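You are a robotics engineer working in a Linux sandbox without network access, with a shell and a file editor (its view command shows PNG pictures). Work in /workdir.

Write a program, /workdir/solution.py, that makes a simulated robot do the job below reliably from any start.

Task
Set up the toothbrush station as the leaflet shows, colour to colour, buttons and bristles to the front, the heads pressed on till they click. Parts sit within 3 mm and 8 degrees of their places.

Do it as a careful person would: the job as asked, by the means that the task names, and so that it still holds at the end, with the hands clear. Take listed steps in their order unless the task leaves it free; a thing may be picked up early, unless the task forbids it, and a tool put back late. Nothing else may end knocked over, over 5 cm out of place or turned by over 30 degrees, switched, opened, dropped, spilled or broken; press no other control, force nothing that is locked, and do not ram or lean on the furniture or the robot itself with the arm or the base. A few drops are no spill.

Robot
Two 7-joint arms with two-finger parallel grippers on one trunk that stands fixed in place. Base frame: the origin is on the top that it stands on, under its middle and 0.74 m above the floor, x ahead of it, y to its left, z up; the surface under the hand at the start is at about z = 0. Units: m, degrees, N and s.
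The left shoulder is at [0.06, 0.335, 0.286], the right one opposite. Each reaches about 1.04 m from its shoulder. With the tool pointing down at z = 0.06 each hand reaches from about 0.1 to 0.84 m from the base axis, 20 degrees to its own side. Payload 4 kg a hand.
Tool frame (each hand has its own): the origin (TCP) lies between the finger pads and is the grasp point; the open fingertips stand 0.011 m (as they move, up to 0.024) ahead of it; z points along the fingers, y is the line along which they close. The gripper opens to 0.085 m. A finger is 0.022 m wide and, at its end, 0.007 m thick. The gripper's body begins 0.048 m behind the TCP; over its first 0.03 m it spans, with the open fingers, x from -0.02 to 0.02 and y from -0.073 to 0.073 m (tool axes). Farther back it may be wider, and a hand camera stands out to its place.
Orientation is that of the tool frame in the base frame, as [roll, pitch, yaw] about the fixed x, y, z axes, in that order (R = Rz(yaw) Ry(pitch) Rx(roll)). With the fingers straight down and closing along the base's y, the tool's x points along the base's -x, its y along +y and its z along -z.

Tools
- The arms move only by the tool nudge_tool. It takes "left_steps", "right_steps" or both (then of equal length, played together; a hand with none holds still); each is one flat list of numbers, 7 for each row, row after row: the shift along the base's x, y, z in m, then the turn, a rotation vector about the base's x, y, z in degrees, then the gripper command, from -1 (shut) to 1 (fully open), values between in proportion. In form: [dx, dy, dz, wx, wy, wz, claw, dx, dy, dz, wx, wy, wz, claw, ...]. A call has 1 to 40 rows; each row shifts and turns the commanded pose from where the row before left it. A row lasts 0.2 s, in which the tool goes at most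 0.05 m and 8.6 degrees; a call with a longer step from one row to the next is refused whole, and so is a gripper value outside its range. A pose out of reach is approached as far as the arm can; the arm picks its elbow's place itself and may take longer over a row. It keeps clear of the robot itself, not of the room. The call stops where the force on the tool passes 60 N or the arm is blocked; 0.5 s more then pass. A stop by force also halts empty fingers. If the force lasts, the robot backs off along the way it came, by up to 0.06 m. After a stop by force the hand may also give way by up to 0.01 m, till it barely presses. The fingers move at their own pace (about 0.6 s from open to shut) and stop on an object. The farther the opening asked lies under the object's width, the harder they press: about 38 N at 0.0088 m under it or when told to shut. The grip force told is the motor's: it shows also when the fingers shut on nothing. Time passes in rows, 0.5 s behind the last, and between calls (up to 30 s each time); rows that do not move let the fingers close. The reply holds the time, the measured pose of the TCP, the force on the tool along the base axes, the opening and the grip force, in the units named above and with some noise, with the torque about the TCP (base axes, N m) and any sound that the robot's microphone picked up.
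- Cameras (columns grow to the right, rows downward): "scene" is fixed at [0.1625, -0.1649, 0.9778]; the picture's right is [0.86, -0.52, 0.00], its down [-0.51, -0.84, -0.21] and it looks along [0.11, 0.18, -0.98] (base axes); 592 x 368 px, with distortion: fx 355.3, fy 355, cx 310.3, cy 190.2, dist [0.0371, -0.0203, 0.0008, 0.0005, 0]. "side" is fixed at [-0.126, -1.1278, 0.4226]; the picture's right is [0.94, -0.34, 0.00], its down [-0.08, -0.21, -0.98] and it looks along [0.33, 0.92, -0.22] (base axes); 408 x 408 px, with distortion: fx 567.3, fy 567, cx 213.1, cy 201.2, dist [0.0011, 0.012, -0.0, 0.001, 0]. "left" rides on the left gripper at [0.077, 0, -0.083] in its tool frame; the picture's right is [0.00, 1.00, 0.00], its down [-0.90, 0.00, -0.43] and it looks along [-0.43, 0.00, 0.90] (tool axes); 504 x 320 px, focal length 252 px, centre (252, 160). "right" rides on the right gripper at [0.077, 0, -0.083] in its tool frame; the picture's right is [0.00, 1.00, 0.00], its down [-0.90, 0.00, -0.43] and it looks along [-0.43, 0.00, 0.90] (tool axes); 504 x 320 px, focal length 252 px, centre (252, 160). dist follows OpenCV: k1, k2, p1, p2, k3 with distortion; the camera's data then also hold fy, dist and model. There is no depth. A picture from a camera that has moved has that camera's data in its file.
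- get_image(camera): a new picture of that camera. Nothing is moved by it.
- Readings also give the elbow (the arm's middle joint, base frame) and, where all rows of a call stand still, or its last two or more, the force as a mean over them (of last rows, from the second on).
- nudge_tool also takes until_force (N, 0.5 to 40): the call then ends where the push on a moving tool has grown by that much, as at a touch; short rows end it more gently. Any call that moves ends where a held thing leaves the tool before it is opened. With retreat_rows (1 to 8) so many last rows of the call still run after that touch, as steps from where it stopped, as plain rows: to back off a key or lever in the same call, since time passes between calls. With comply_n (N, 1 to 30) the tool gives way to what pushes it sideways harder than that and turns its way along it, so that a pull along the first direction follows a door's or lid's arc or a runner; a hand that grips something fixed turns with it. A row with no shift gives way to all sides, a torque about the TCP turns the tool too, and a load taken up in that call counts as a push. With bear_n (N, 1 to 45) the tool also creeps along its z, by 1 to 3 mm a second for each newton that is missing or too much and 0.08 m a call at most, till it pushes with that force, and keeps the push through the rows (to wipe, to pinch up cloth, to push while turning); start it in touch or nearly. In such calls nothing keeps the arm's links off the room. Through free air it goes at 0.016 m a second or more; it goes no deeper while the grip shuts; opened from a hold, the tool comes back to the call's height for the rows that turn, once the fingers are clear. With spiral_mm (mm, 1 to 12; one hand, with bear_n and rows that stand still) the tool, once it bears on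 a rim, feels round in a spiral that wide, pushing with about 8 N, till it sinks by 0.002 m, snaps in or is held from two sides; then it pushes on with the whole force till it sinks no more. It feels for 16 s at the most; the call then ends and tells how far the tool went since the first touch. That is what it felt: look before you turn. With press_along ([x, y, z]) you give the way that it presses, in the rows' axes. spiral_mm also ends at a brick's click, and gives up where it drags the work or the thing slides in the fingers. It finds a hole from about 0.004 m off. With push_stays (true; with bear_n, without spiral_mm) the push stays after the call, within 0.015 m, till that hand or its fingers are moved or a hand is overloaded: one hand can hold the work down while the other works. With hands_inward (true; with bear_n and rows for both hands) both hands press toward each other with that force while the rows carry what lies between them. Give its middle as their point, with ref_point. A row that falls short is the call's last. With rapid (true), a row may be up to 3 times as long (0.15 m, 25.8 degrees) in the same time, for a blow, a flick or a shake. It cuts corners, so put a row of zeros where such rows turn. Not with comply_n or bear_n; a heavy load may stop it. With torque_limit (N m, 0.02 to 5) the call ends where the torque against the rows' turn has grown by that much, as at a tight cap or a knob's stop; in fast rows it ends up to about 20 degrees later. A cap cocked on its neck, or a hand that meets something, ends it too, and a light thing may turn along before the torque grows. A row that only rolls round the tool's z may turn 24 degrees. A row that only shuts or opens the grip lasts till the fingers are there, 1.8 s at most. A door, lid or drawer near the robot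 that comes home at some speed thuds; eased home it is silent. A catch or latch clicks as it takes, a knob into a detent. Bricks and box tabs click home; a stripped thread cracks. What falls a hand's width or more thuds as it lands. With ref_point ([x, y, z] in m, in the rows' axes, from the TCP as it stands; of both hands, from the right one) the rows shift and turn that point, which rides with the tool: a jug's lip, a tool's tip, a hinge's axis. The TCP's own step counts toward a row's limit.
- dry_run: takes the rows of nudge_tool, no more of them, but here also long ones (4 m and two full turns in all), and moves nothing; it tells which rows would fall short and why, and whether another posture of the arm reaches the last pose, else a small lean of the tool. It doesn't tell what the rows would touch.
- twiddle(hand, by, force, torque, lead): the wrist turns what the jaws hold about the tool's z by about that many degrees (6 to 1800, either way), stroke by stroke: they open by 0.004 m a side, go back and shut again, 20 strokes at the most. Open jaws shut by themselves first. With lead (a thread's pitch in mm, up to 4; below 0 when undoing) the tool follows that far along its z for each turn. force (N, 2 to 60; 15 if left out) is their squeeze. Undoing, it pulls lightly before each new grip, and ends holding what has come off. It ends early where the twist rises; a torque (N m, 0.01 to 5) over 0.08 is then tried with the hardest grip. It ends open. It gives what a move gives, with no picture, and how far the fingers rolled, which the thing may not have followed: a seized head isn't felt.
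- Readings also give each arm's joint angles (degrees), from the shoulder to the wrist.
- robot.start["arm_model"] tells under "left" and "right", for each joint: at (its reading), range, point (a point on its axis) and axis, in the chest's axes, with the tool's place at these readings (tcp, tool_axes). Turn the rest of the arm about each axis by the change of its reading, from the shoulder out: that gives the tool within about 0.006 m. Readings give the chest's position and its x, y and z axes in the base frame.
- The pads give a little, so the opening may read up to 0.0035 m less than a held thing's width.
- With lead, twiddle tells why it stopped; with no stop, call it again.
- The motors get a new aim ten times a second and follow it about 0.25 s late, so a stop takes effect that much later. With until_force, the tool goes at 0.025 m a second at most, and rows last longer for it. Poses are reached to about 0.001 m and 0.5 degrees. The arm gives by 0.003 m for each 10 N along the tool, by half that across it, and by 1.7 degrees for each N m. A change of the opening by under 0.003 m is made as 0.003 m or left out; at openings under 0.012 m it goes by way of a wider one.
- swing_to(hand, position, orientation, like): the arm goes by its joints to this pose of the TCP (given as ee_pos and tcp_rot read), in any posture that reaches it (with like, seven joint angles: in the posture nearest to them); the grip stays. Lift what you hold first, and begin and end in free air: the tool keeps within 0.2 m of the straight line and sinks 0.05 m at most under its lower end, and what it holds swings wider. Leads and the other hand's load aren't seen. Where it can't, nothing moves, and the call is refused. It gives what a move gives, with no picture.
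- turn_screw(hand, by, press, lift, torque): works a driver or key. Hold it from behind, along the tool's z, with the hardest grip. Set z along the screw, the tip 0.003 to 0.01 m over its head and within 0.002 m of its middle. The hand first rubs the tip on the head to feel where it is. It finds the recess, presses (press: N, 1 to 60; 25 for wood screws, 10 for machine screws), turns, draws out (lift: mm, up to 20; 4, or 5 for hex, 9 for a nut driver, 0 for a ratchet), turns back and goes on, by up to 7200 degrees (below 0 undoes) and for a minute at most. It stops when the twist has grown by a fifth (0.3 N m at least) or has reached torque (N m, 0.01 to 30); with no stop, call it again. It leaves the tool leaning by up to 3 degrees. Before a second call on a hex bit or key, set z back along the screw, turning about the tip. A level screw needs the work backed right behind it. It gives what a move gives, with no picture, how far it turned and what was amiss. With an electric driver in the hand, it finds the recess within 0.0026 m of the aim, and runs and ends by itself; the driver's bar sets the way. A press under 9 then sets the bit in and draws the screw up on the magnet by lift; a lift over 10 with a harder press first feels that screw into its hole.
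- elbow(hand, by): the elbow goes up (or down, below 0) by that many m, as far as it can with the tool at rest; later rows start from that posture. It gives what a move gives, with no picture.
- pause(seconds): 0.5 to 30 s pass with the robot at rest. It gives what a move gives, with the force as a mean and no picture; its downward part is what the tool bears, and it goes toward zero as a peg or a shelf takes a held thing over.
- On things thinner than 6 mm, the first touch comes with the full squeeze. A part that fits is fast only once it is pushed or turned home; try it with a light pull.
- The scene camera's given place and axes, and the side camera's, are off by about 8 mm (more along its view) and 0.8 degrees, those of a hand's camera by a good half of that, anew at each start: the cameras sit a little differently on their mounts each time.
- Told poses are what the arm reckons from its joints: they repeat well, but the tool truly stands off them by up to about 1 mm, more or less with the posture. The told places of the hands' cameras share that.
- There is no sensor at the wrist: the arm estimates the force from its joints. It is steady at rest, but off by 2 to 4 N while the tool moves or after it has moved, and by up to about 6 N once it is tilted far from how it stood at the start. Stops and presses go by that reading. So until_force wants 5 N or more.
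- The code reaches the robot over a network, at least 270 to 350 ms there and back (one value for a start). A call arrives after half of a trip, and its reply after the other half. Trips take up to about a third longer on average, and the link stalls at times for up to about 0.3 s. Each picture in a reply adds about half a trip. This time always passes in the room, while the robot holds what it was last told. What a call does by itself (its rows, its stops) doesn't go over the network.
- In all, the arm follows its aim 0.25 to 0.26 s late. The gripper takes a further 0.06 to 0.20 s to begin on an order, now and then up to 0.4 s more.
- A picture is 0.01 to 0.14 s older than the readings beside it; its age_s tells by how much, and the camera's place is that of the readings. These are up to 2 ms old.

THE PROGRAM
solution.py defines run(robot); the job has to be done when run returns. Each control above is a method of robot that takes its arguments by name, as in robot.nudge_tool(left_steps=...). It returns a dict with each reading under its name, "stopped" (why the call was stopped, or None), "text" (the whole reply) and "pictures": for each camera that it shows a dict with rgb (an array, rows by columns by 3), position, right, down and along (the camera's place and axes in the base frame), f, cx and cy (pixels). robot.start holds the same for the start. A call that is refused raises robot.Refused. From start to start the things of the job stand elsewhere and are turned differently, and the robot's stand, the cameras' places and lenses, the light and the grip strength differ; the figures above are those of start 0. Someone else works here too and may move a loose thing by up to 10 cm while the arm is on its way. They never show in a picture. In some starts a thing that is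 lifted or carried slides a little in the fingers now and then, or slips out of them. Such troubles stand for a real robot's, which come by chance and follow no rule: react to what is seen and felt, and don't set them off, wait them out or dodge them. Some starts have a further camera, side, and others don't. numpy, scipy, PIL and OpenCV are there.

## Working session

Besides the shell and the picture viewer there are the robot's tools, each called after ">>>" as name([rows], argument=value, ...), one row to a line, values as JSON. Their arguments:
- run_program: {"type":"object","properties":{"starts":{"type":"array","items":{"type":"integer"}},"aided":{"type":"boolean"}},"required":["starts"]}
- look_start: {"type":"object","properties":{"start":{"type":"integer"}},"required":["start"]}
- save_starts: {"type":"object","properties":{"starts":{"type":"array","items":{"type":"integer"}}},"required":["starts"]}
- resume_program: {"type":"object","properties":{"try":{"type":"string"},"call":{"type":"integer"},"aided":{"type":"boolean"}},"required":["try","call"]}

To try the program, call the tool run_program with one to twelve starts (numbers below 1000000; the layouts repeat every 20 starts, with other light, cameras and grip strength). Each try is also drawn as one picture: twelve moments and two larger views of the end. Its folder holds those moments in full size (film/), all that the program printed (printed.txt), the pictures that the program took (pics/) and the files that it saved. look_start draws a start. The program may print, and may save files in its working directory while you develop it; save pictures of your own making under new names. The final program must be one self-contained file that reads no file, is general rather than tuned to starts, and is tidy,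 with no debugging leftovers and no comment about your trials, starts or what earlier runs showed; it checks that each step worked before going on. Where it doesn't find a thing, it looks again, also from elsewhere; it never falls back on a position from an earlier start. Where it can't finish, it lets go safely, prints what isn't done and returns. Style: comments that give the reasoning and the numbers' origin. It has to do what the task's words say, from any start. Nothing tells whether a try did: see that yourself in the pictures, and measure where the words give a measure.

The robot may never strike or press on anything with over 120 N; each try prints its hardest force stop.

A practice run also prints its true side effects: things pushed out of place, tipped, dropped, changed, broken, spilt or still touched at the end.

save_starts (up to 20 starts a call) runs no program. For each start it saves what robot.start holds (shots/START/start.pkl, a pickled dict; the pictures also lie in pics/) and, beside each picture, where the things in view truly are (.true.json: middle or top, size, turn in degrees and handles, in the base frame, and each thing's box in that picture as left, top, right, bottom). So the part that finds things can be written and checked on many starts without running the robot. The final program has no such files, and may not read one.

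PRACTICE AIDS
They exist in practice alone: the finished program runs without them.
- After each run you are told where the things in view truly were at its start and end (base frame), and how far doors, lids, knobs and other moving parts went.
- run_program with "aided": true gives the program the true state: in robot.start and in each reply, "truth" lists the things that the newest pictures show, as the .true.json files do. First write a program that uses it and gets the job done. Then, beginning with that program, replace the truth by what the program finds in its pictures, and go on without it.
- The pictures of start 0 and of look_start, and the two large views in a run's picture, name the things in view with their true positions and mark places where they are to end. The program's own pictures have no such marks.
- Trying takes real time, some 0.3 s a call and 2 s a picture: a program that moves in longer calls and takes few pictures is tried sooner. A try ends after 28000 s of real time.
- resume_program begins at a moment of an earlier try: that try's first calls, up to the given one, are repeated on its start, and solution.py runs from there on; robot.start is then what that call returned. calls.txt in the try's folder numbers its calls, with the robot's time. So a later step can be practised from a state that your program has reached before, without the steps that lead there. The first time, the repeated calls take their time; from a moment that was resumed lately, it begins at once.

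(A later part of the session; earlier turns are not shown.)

View /workdir/dev/m2.png

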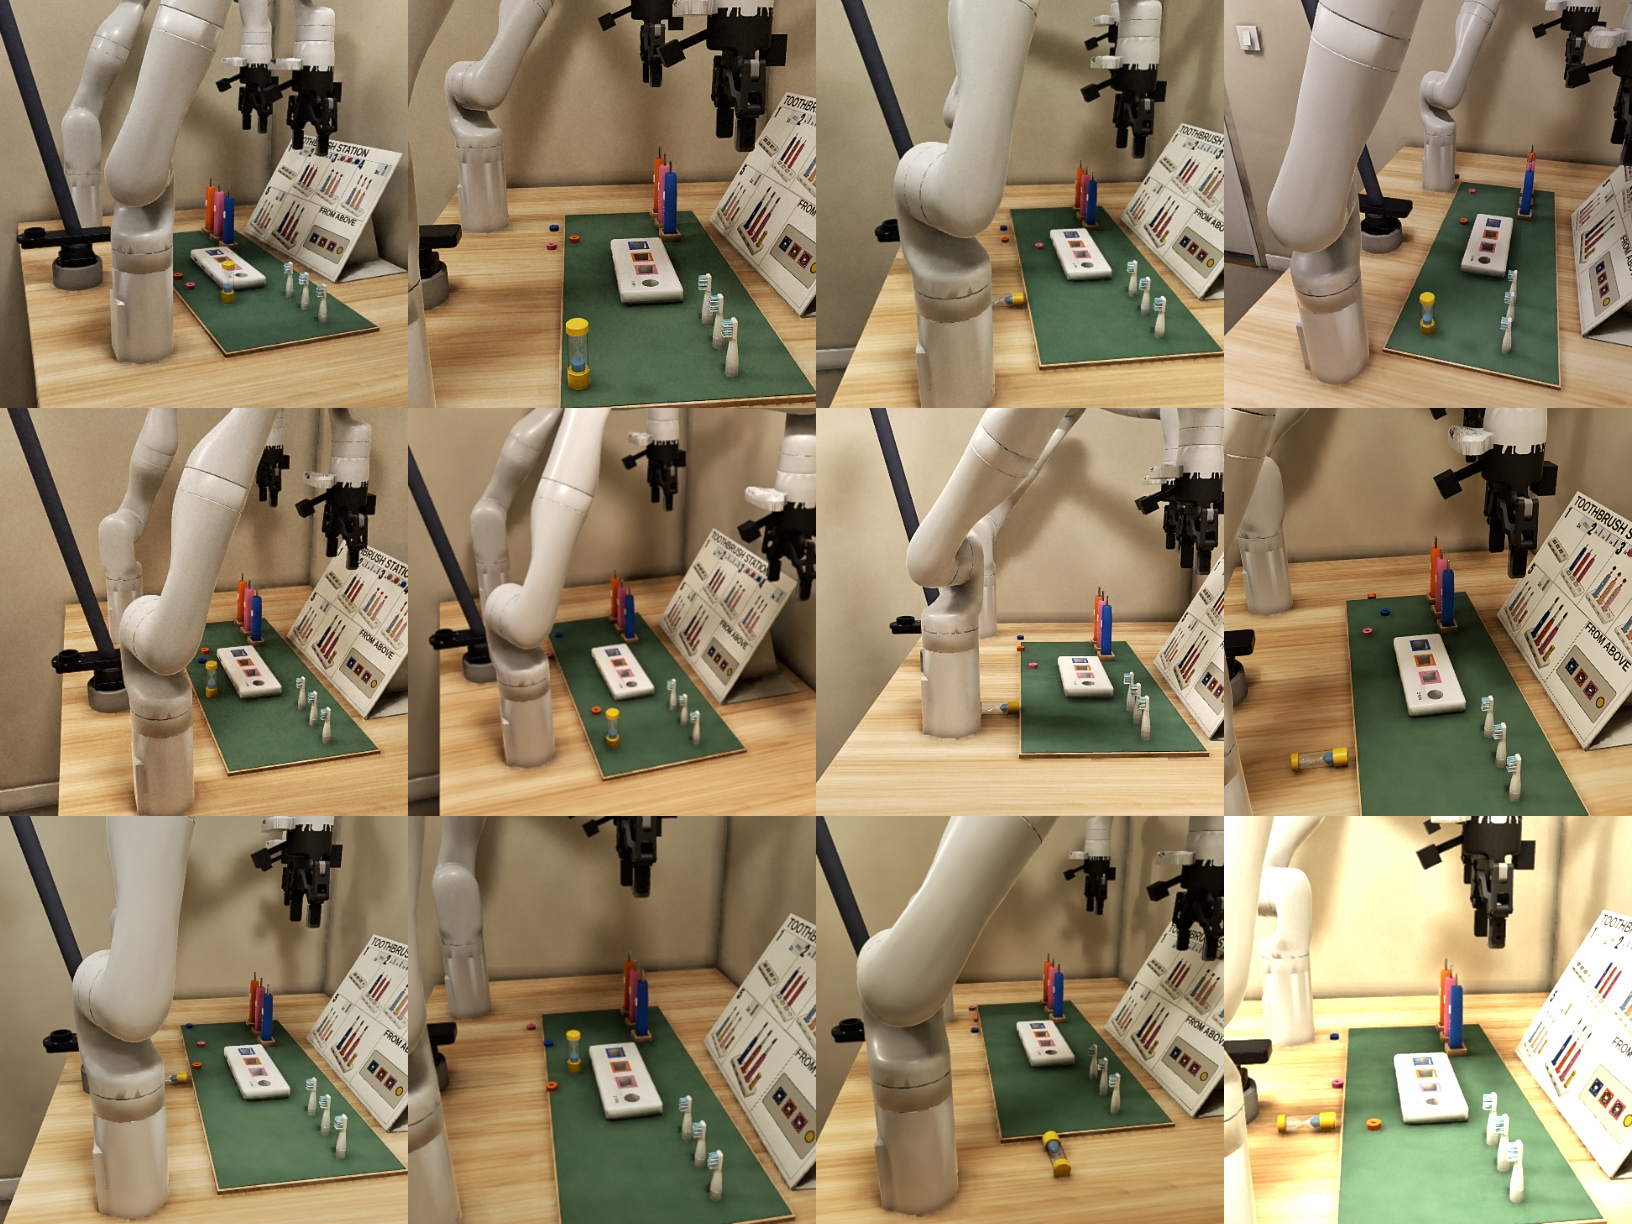

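View /workdir/dev/m3.png

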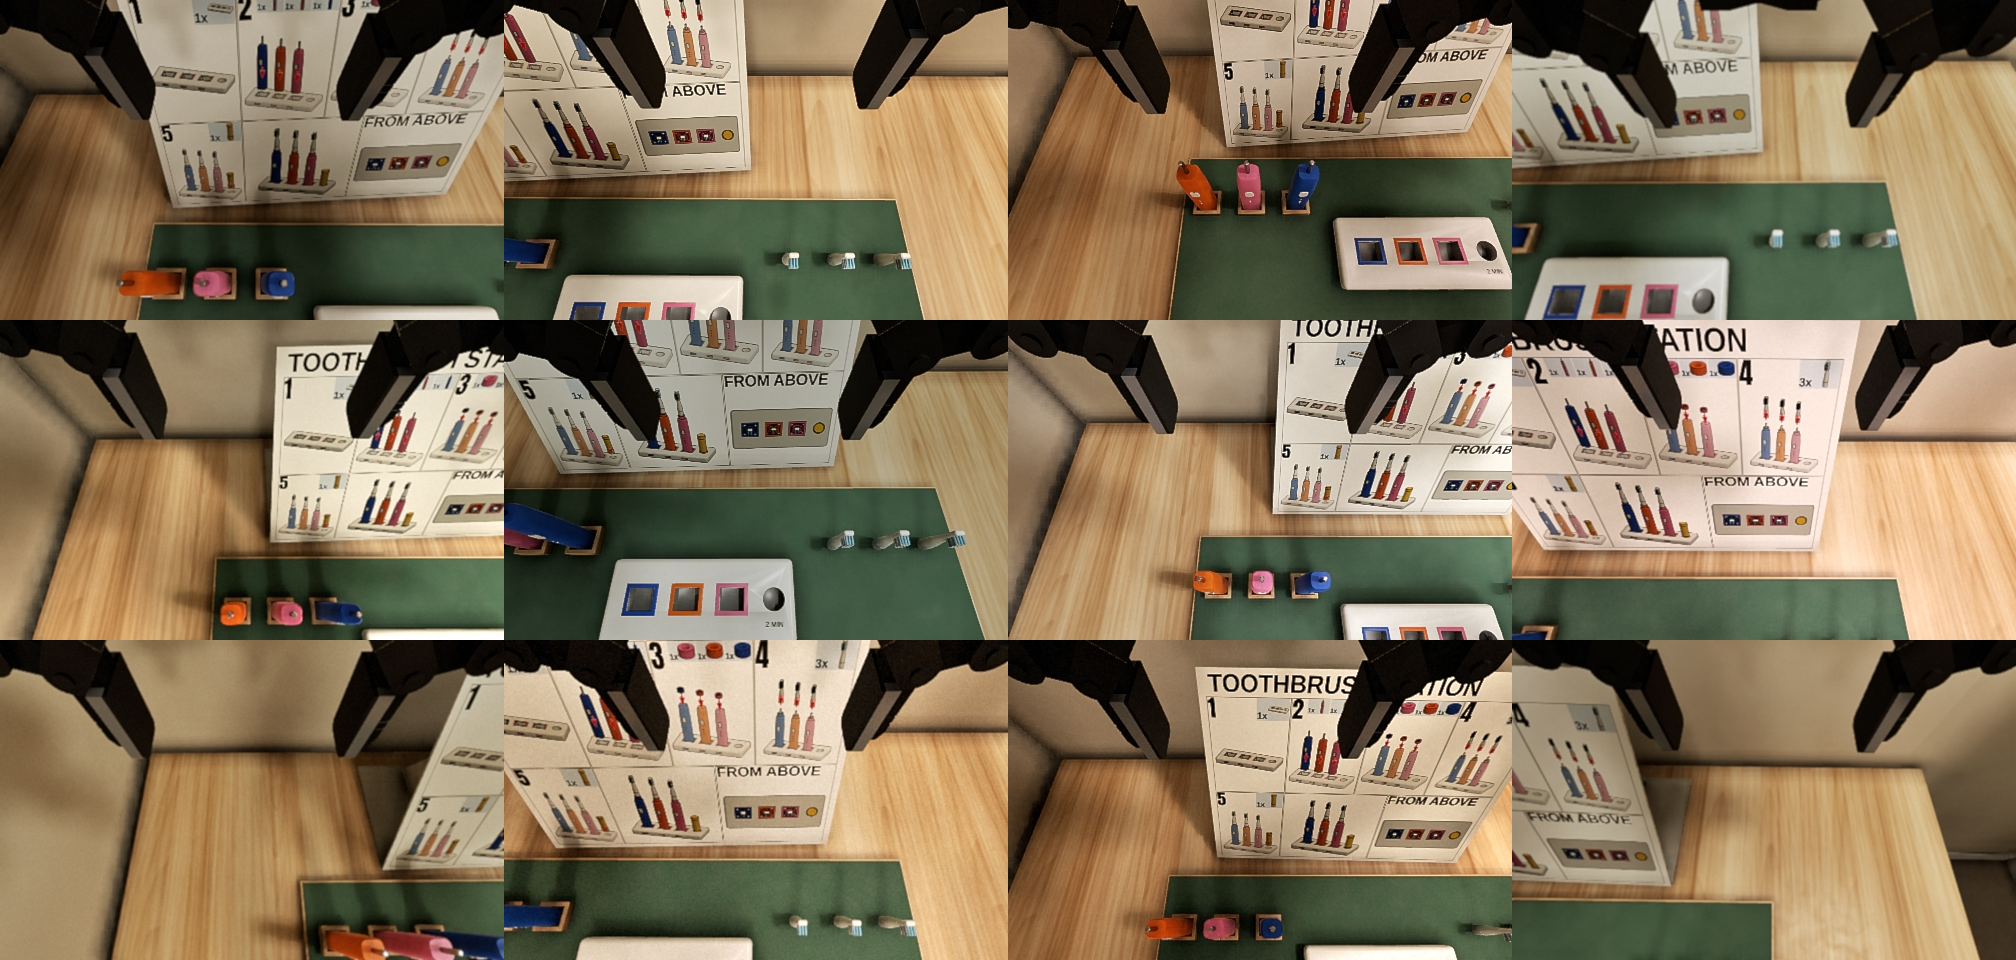

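```bash
cd /workdir; cat > dev/base.py <<'E'
import numpy as np, cv2
from scipy.spatial.transform import Rotation as Rot
DOWN=np.array([[-1.,0,0],[0,1,0],[0,0,-1]])
def Rz(d): return Rot.from_euler('z',d,degrees=True).as_matrix()
def Ry(d): return Rot.from_euler('y',d,degrees=True).as_matrix()
def Rx(d): return Rot.from_euler('x',d,degrees=True).as_matrix()
class B:
    def __init__(s,robot):
        s.r=robot; s.last=robot.start; s.p={}; s.R={}; s.g={}
        for h in('left','right'):
            s.sync(h); s.g[h]=min(1,robot.start[h+'_opening']/0.085*2-1)
            if robot.start[h+'_finger_force']>5: s.g[h]=-1
    def sync(s,h):
        s.p[h]=np.array(s.last[h+'_ee_pos'],float); s.R[h]=Rot.from_euler('xyz',s.last[h+'_tcp_rot'],degrees=True).as_matrix()
    def rows(s,h,p,R,g,step=.045,ang=8):
        d=np.array(p)-s.p[h]; w=Rot.from_matrix(R@s.R[h].T).as_rotvec(degrees=True)
        n=int(max(1,np.ceil(np.linalg.norm(d)/step),np.ceil(np.linalg.norm(w)/ang)))
        return [list(d/n)+list(w/n)+[g]]*n
    def go(s,h,p=None,R=None,g=None,step=.045,hold=0,**k):
        p=s.p[h] if p is None else np.array(p,float); R=s.R[h] if R is None else R
        if g is not None: s.g[h]=g
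        rows=s.rows(h,p,R,s.g[h],step)+[[0]*6+[s.g[h]]]*hold
        while rows:
            s.last=s.r.nudge_tool(**{h+'_steps':[float(x) for r in rows[:40] for x in r]},**k); rows=rows[40:]
            if s.last['stopped']: break
        s.p[h]=p; s.R[h]=R
        L=s.last
        print(h,'->',np.round(p,4),'got',L[h+'_ee_pos'],L[h+'_tcp_rot'],'F',L[h+'_force'],'M',L[h+'_moment'],'op',L[h+'_opening'],L[h+'_finger_force'],'stop',L['stopped'],'t',L['clock'],list(L.get('pictures',{})), [l for l in L['text'].split('\n') if ':' not in l or 'sound' in l or 'heard' in l])
        if L['stopped']: s.sync(h)
        return L
    def pic(s,c):
        s.last=s.r.get_image(camera=c); return s.last['pictures'][c]
def cam_pose(c,R):
    "TCP position for camera position c"
    return np.array(c)-R@np.array([.077,0,-.083])
E
cat > dev/e1.py <<'E'
def run(robot):
    b=B(robot)
    print(b.go('left',[.30,.30,.33],DOWN)['text'])
    # leaflet
    R=Ry(-25)@DOWN
    for y in(-.09,.03,.13):
        b.go('right',cam_pose([.36,y,.36],R),R); print(b.pic('right').keys()); print(b.last['text'])
    R=Ry(-10)@DOWN
    for y in(.13,.03,-.09):
        b.go('right',cam_pose([.385,y,.29],R),R); b.pic('right')
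    b.go('right',[.3,-.1,.25],DOWN)
    b.go('right',[.3,-.07,.08],DOWN); b.pic('right')
    b.go('right',[.33,-.295,.13],DOWN); b.pic('right')
    b.go('right',[.247,-.215,.13],DOWN); b.pic('right')
    b.go('right',[.201,-.131,.13],DOWN)
    b.go('right',[.201,-.131,.04],DOWN); b.pic('right')
    b.go('right',[.25,-.25,.3],DOWN)
    b.go('left',[.37,.155,.20],DOWN); b.pic('left')
    b.go('left',[.25,.155,.20],DOWN)
    b.go('left',[.153,.085,.10],DOWN)
    b.go('left',[.153,.085,.03],DOWN); b.pic('left')
    b.go('left',[.25,.2,.25],DOWN)
E
cat dev/base.py dev/e1.py > solution.py
```

```text
(no output)
```

>>> run_program(starts=[0], aided=true)

```text
start 0: the program ran to its end; ended at 44 s after 31 calls; force stops 0; side effects: none; picture: runs/003_start0/film.png
truly, at the start (base frame, m): blue brush handle middle [0.37, 0.09, 0.084], turned -90.0 degrees; blue brush ring middle [0.153, 0.085, 0.005], turned -23.0 degrees; orange brush handle middle [0.37, 0.22, 0.084], turned -90.0 degrees; orange brush ring middle [0.194, -0.071, 0.014], turned -56.0 degrees; pink brush handle middle [0.37, 0.155, 0.084], turned -90.0 degrees; pink brush ring middle [0.201, -0.131, 0.014], turned 56.0 degrees; sand timer middle [0.247, -0.215, 0.047], turned 74.0 degrees; sonic brush head middle [0.362, -0.235, 0.044], turned -90.0 degrees; sonic brush head middle [0.362, -0.295, 0.044], turned -90.0 degrees; sonic brush head middle [0.362, -0.355, 0.044], turned -90.0 degrees; toothbrush leaflet middle [0.58, 0.029, 0.133], turned -87.0 degrees; toothbrush station middle [0.3, -0.07, 0.021], turned -90.0 degrees; green work board middle [0.31, -0.07, 0.012], turned -90.0 degrees
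truly, at the end (base frame, m): blue brush handle middle [0.37, 0.09, 0.084], turned -90.0 degrees; blue brush ring middle [0.153, 0.085, 0.005], turned -23.0 degrees; orange brush handle middle [0.37, 0.22, 0.084], turned -90.0 degrees; orange brush ring middle [0.194, -0.071, 0.014], turned -56.0 degrees; pink brush handle middle [0.37, 0.155, 0.084], turned -90.0 degrees; pink brush ring middle [0.201, -0.131, 0.014], turned 56.0 degrees; sand timer middle [0.247, -0.215, 0.047], turned 74.0 degrees; sonic brush head middle [0.362, -0.235, 0.044], turned -90.0 degrees; sonic brush head middle [0.362, -0.295, 0.044], turned -90.0 degrees; sonic brush head middle [0.362, -0.355, 0.044], turned -90.0 degrees; toothbrush station middle [0.3, -0.07, 0.021], turned -90.0 degrees; green work board middle [0.31, -0.07, 0.012], turned -90.0 degrees; toothbrush leaflet middle [0.58, 0.029, 0.133], turned -87.0 degrees
3 0.0 stop None t 9.3 [] []
dict_keys(['position', 'right', 'down', 'along', 'f', 'cx', 'cy', 'age_s', 'rgb'])
taken
right -> [0.4752 0.13   0.2216] got [0.4753, 0.1289, 0.2221] [179.9, 9.8, -179.9] F [-0.8, 0.6, 2.1] M [0.03, -0.01, 0.03] op 0.0853 0.1 stop None t 11.4 [] []
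right -> [0.4752 0.03   0.2216] got [0.4757, 0.0309, 0.2213] [179.9, 9.9, 180.0] F [-0.9, 3.4, 1.4] M [-0.2, -0.1, 0.13] op 0.0853 0.2 stop None t 14.3 [] []
right -> [ 0.4752 -0.09    0.2216] got [0.4752, -0.0898, 0.2218] [179.8, 10.1, -179.9] F [-0.3, 1.4, 1.9] M [-0.2, -0.06, 0.18] op 0.0853 0.0 stop None t 16.4 [] []
right -> [ 0.3  -0.1   0.25] got [0.3005, -0.0994, 0.2502] [-179.8, 0.0, -179.9] F [-2.4, 0.9, 1.8] M [0.02, -0.38, 0.08] op 0.0853 0.1 stop None t 19.5 [] []
right -> [ 0.3  -0.07  0.08] got [0.3001, -0.0702, 0.0798] [-179.7, -0.2, -179.9] F [-1.2, 1.7, 1.7] M [-0.1, -0.27, 0.15] op 0.0853 0.0 stop None t 21.2 [] []
right -> [ 0.33  -0.295  0.13 ] got [0.3304, -0.2953, 0.1299] [-180.0, 0.0, -179.8] F [-1.9, 2.4, 1.0] M [-0.16, -0.01, 0.2] op 0.0853 0.1 stop None t 23.8 [] []
right -> [ 0.247 -0.215  0.13 ] got [0.2468, -0.2154, 0.1303] [-179.6, 0.2, -179.9] F [-0.5, 1.4, 1.7] M [0.03, 0.0, 0.15] op 0.0853 0.1 stop None t 26.0 [] []
right -> [ 0.201 -0.131  0.13 ] got [0.2009, -0.1313, 0.1301] [-179.6, 0.1, -179.9] F [-0.1, 1.7, 2.4] M [-0.01, -0.02, 0.15] op 0.0853 0.0 stop None t 28.0 [] []
right -> [ 0.201 -0.131  0.04 ] got [0.2016, -0.1313, 0.0402] [-179.8, -0.1, -179.8] F [-1.0, 1.9, 1.1] M [-0.16, -0.11, 0.29] op 0.0853 0.1 stop None t 29.6 [] []
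right -> [ 0.25 -0.25  0.3 ] got [0.2494, -0.2501, 0.2993] [179.9, 0.0, -179.8] F [-0.8, 1.5, 1.0] M [0.02, -0.05, 0.22] op 0.0853 0.1 stop None t 33.3 [] []
left -> [0.37  0.155 0.2  ] got [0.3698, 0.1543, 0.1998] [179.9, -0.1, 180.0] F [0.4, 0.5, -0.2] M [-0.04, 0.08, 0.11] op 0.0853 0.1 stop None t 35.3 [] []
left -> [0.25  0.155 0.2  ] got [0.2495, 0.1549, 0.1998] [180.0, 0.1, 180.0] F [0.5, 1.6, -0.6] M [-0.13, 0.16, 0.01] op 0.0853 0.1 stop None t 37.5 [] []
left -> [0.153 0.085 0.1  ] got [0.1527, 0.0847, 0.0994] [179.9, 0.0, 180.0] F [1.3, 0.6, 0.7] M [-0.03, 0.11, -0.01] op 0.0853 0.1 stop None t 39.5 [] []
left -> [0.153 0.085 0.03 ] got [0.1524, 0.0852, 0.0294] [179.9, -0.1, 180.0] F [0.5, 1.9, 1.5] M [-0.19, 0.04, 0.22] op 0.0853 0.0 stop None t 40.9 [] []
left -> [0.25 0.2  0.25] got [0.2502, 0.2002, 0.2503] [-179.7, 0.1, -180.0] F [1.3, 0.5, -0.2] M [0.01, 0.16, 0.02] op 0.0853 0.0 stop None t 43.9 [] []
```

```bash
cd /workdir; ls runs/003_start0 runs/003_start0/*/; head -30 runs/003_start0/printed.txt | cut -c1-250; cat > dev/mont.py <<'E'
import sys,cv2,numpy as np
def mont(files,out,cols=3,scale=1,flip=True):
    ims=[]
    for f in files:
        im=cv2.imread(f)
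        if flip and ('left' in f.split('/')[-1] or 'right' in f.split('/')[-1]): im=im[::-1,::-1]
        im=cv2.resize(im,None,fx=scale,fy=scale,interpolation=cv2.INTER_CUBIC)
        cv2.putText(im,f.split('/')[-1][:-4],(3,14),0,.5,(255,255,0),1)
        ims.append(im)
    H=max(i.shape[0] for i in ims);W=max(i.shape[1] for i in ims)
    rows=(len(ims)+cols-1)//cols
    M=np.zeros((rows*H,cols*W,3),np.uint8)
    for k,i in enumerate(ims): M[k//cols*H:k//cols*H+i.shape[0],k%cols*W:k%cols*W+i.shape[1]]=i
    cv2.imwrite(out,M)
if __name__=='__main__':
    mont(sys.argv[3:],'/workdir/dev/m.png',int(sys.argv[1]),float(sys.argv[2]))
E
python3 dev/mont.py 2 1.8 $(ls runs/003_start0/pics/*right.png | sed -n 2,7p)
```

```text
runs/003_start0:
calls.txt
film
film.png
pics
printed.txt
solution.py

runs/003_start0/film/:
00_0s.png
01_7s.png
02_7s.png
03_14s.png
04_19s.png
05_19s.png
06_26s.png
07_26s.png
08_33s.png
09_39s.png
10_39s.png
11_44s.png

runs/003_start0/pics/:
000_left.json
000_left.png
000_right.json
000_right.png
000_scene.json
000_scene.png
000_side.json
000_side.png
003_right.json
003_right.png
006_right.json
006_right.png
008_right.json
008_right.png
010_right.json
010_right.png
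013_right.json
013_right.png
015_right.json
015_right.png
019_right.json
019_right.png
021_right.json
021_right.png
024_right.json
024_right.png
027_right.json
027_right.png
031_left.json
031_left.png
036_left.json
036_left.png
left -> [0.3  0.3  0.33] got [0.2997, 0.3, 0.3295] [-179.9, 0.1, 180.0] F [1.5, -0.1, -0.5] M [0.16, 0.18, 0.12] op 0.0853 0.0 stop None t 2.4 [] []
clock: 2.4
left_ee_pos: [0.2997, 0.3, 0.3295]
left_tcp_rot: [-179.9, 0.1, 180.0]
left_force: [1.5, -0.1, -0.5]
left_moment: [0.16, 0.18, 0.12]
left_opening: 0.0853
left_finger_force: 0.0
left_joint angles: [-2.4, -9.0, -7.4, 110.3, -1.3, 78.6, 175.3]
left_elbow: [-0.0068, 0.3329, 0.7011]
right_ee_pos: [0.416, -0.1954, 0.2898]
right_tcp_rot: [179.9, 0.1, 180.0]
right_force: [0.2, 0.1, -0.1]
right_moment: [0.0, 0.02, 0.0]
right_opening: 0.0853
right_finger_force: 0.1
right_joint angles: [-22.6, 19.8, -58.1, 95.8, 17.4, 74.0, 141.2]
right_elbow: [0.1839, -0.391, 0.6829]
left joints allow a turn about the tool's z of: [0.0, -360.0]
chest position: [0.0001, -0.0, 0.2857]
chest axes: [[1.0, 0.0, 0.0], [0.0, 1.0, 0.0], [0.0, 0.0, 1.0]]
right -> [ 0.4649 -0.09    0.3173] got [0.4646, -0.09, 0.3177] [-179.9, 24.9, -179.9] F [-1.6, 2.8, 0.8] M [-0.08, -0.06, -0.11] op 0.0853 0.0 stop None t 4.4 [] []
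dict_keys(['position', 'right', 'down', 'along', 'f', 'cx', 'cy', 'age_s', 'rgb'])
taken
right -> [0.4649 0.03   0.3173] got [0.4649, 0.0289, 0.3176] [180.0, 24.9, 180.0] F [-1.9, 1.6, 1.9] M [0.02, 0.0, -0.04] op 0.0853 0.1 stop None t 7.2 [] []
dict_keys(['position', 'right', 'down', 'along', 'f', 'cx', 'cy', 'age_s', 'rgb'])
taken
right -> [0.4649 0.13   0.3173] got [0.4642, 0.1296, 0.3174] [-179.8, 24.7, -180.0] F [-0.1, 1.5, 1.6] M [0.13, 0.1, 0.06] op 0.0853 0.0 stop None t 9.3 [] []
dict_keys(['position', 'right', 'down', 'along', 'f', 'cx', 'cy', 'age_s', 'rgb'])
taken
```

View /workdir/dev/m.png

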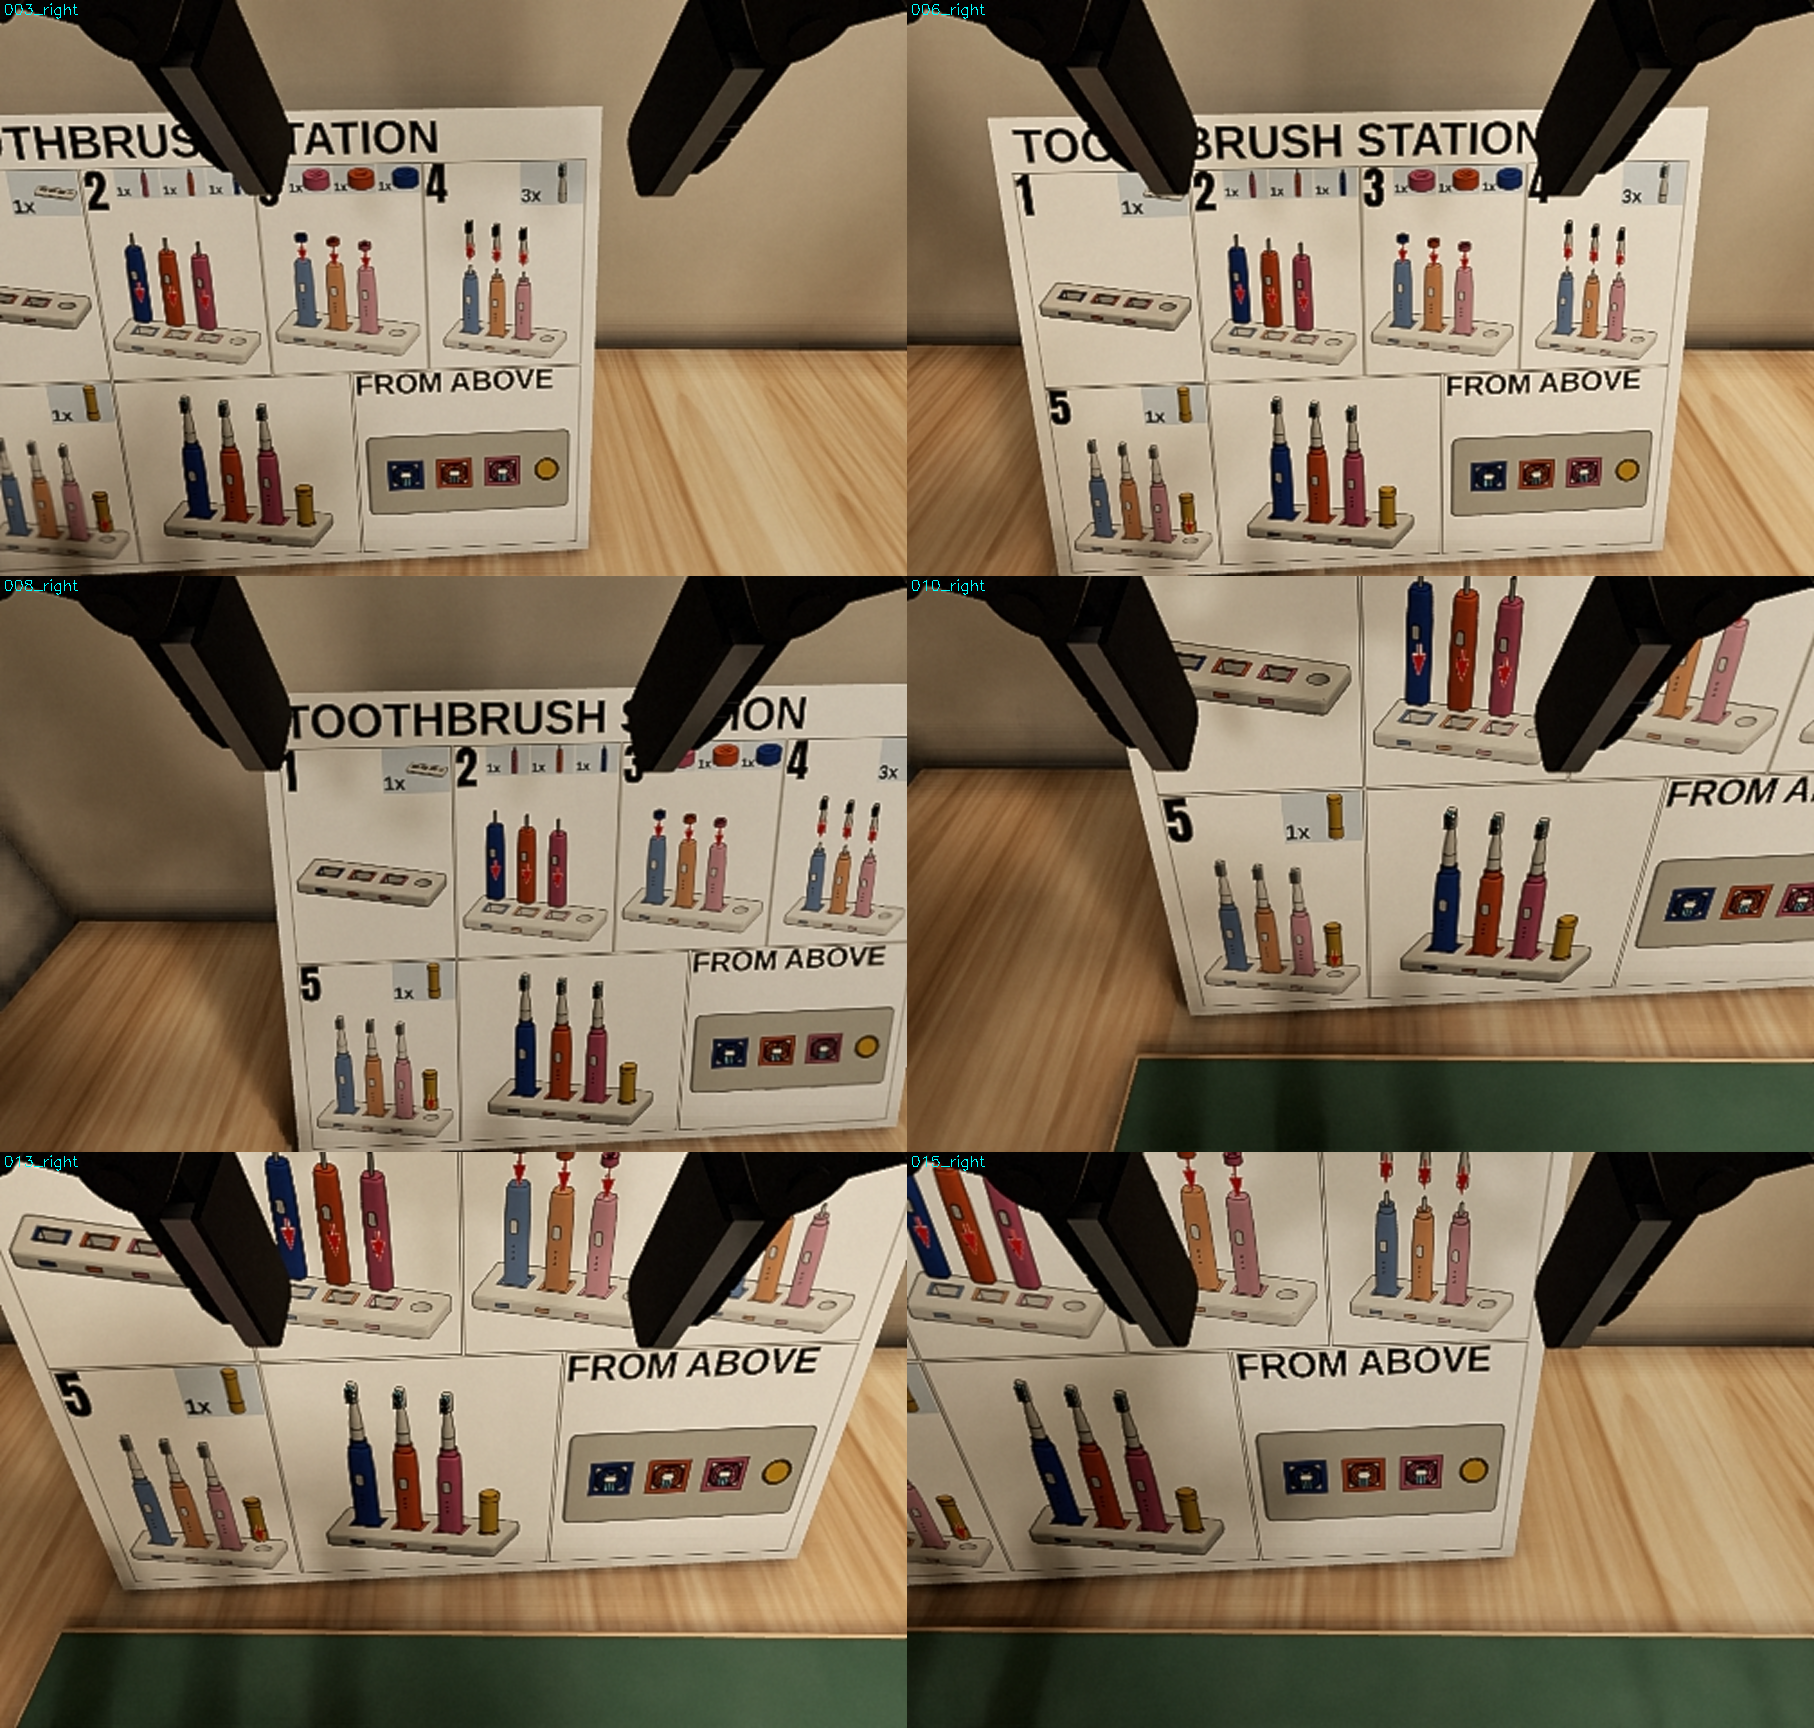

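```bash
cd /workdir; P=runs/003_start0/pics; python3 dev/mont.py 2 1.8 $P/019_right.png $P/021_right.png $P/024_right.png $P/027_right.png $P/031_left.png $P/036_left.png
```

```text
(no output)
```

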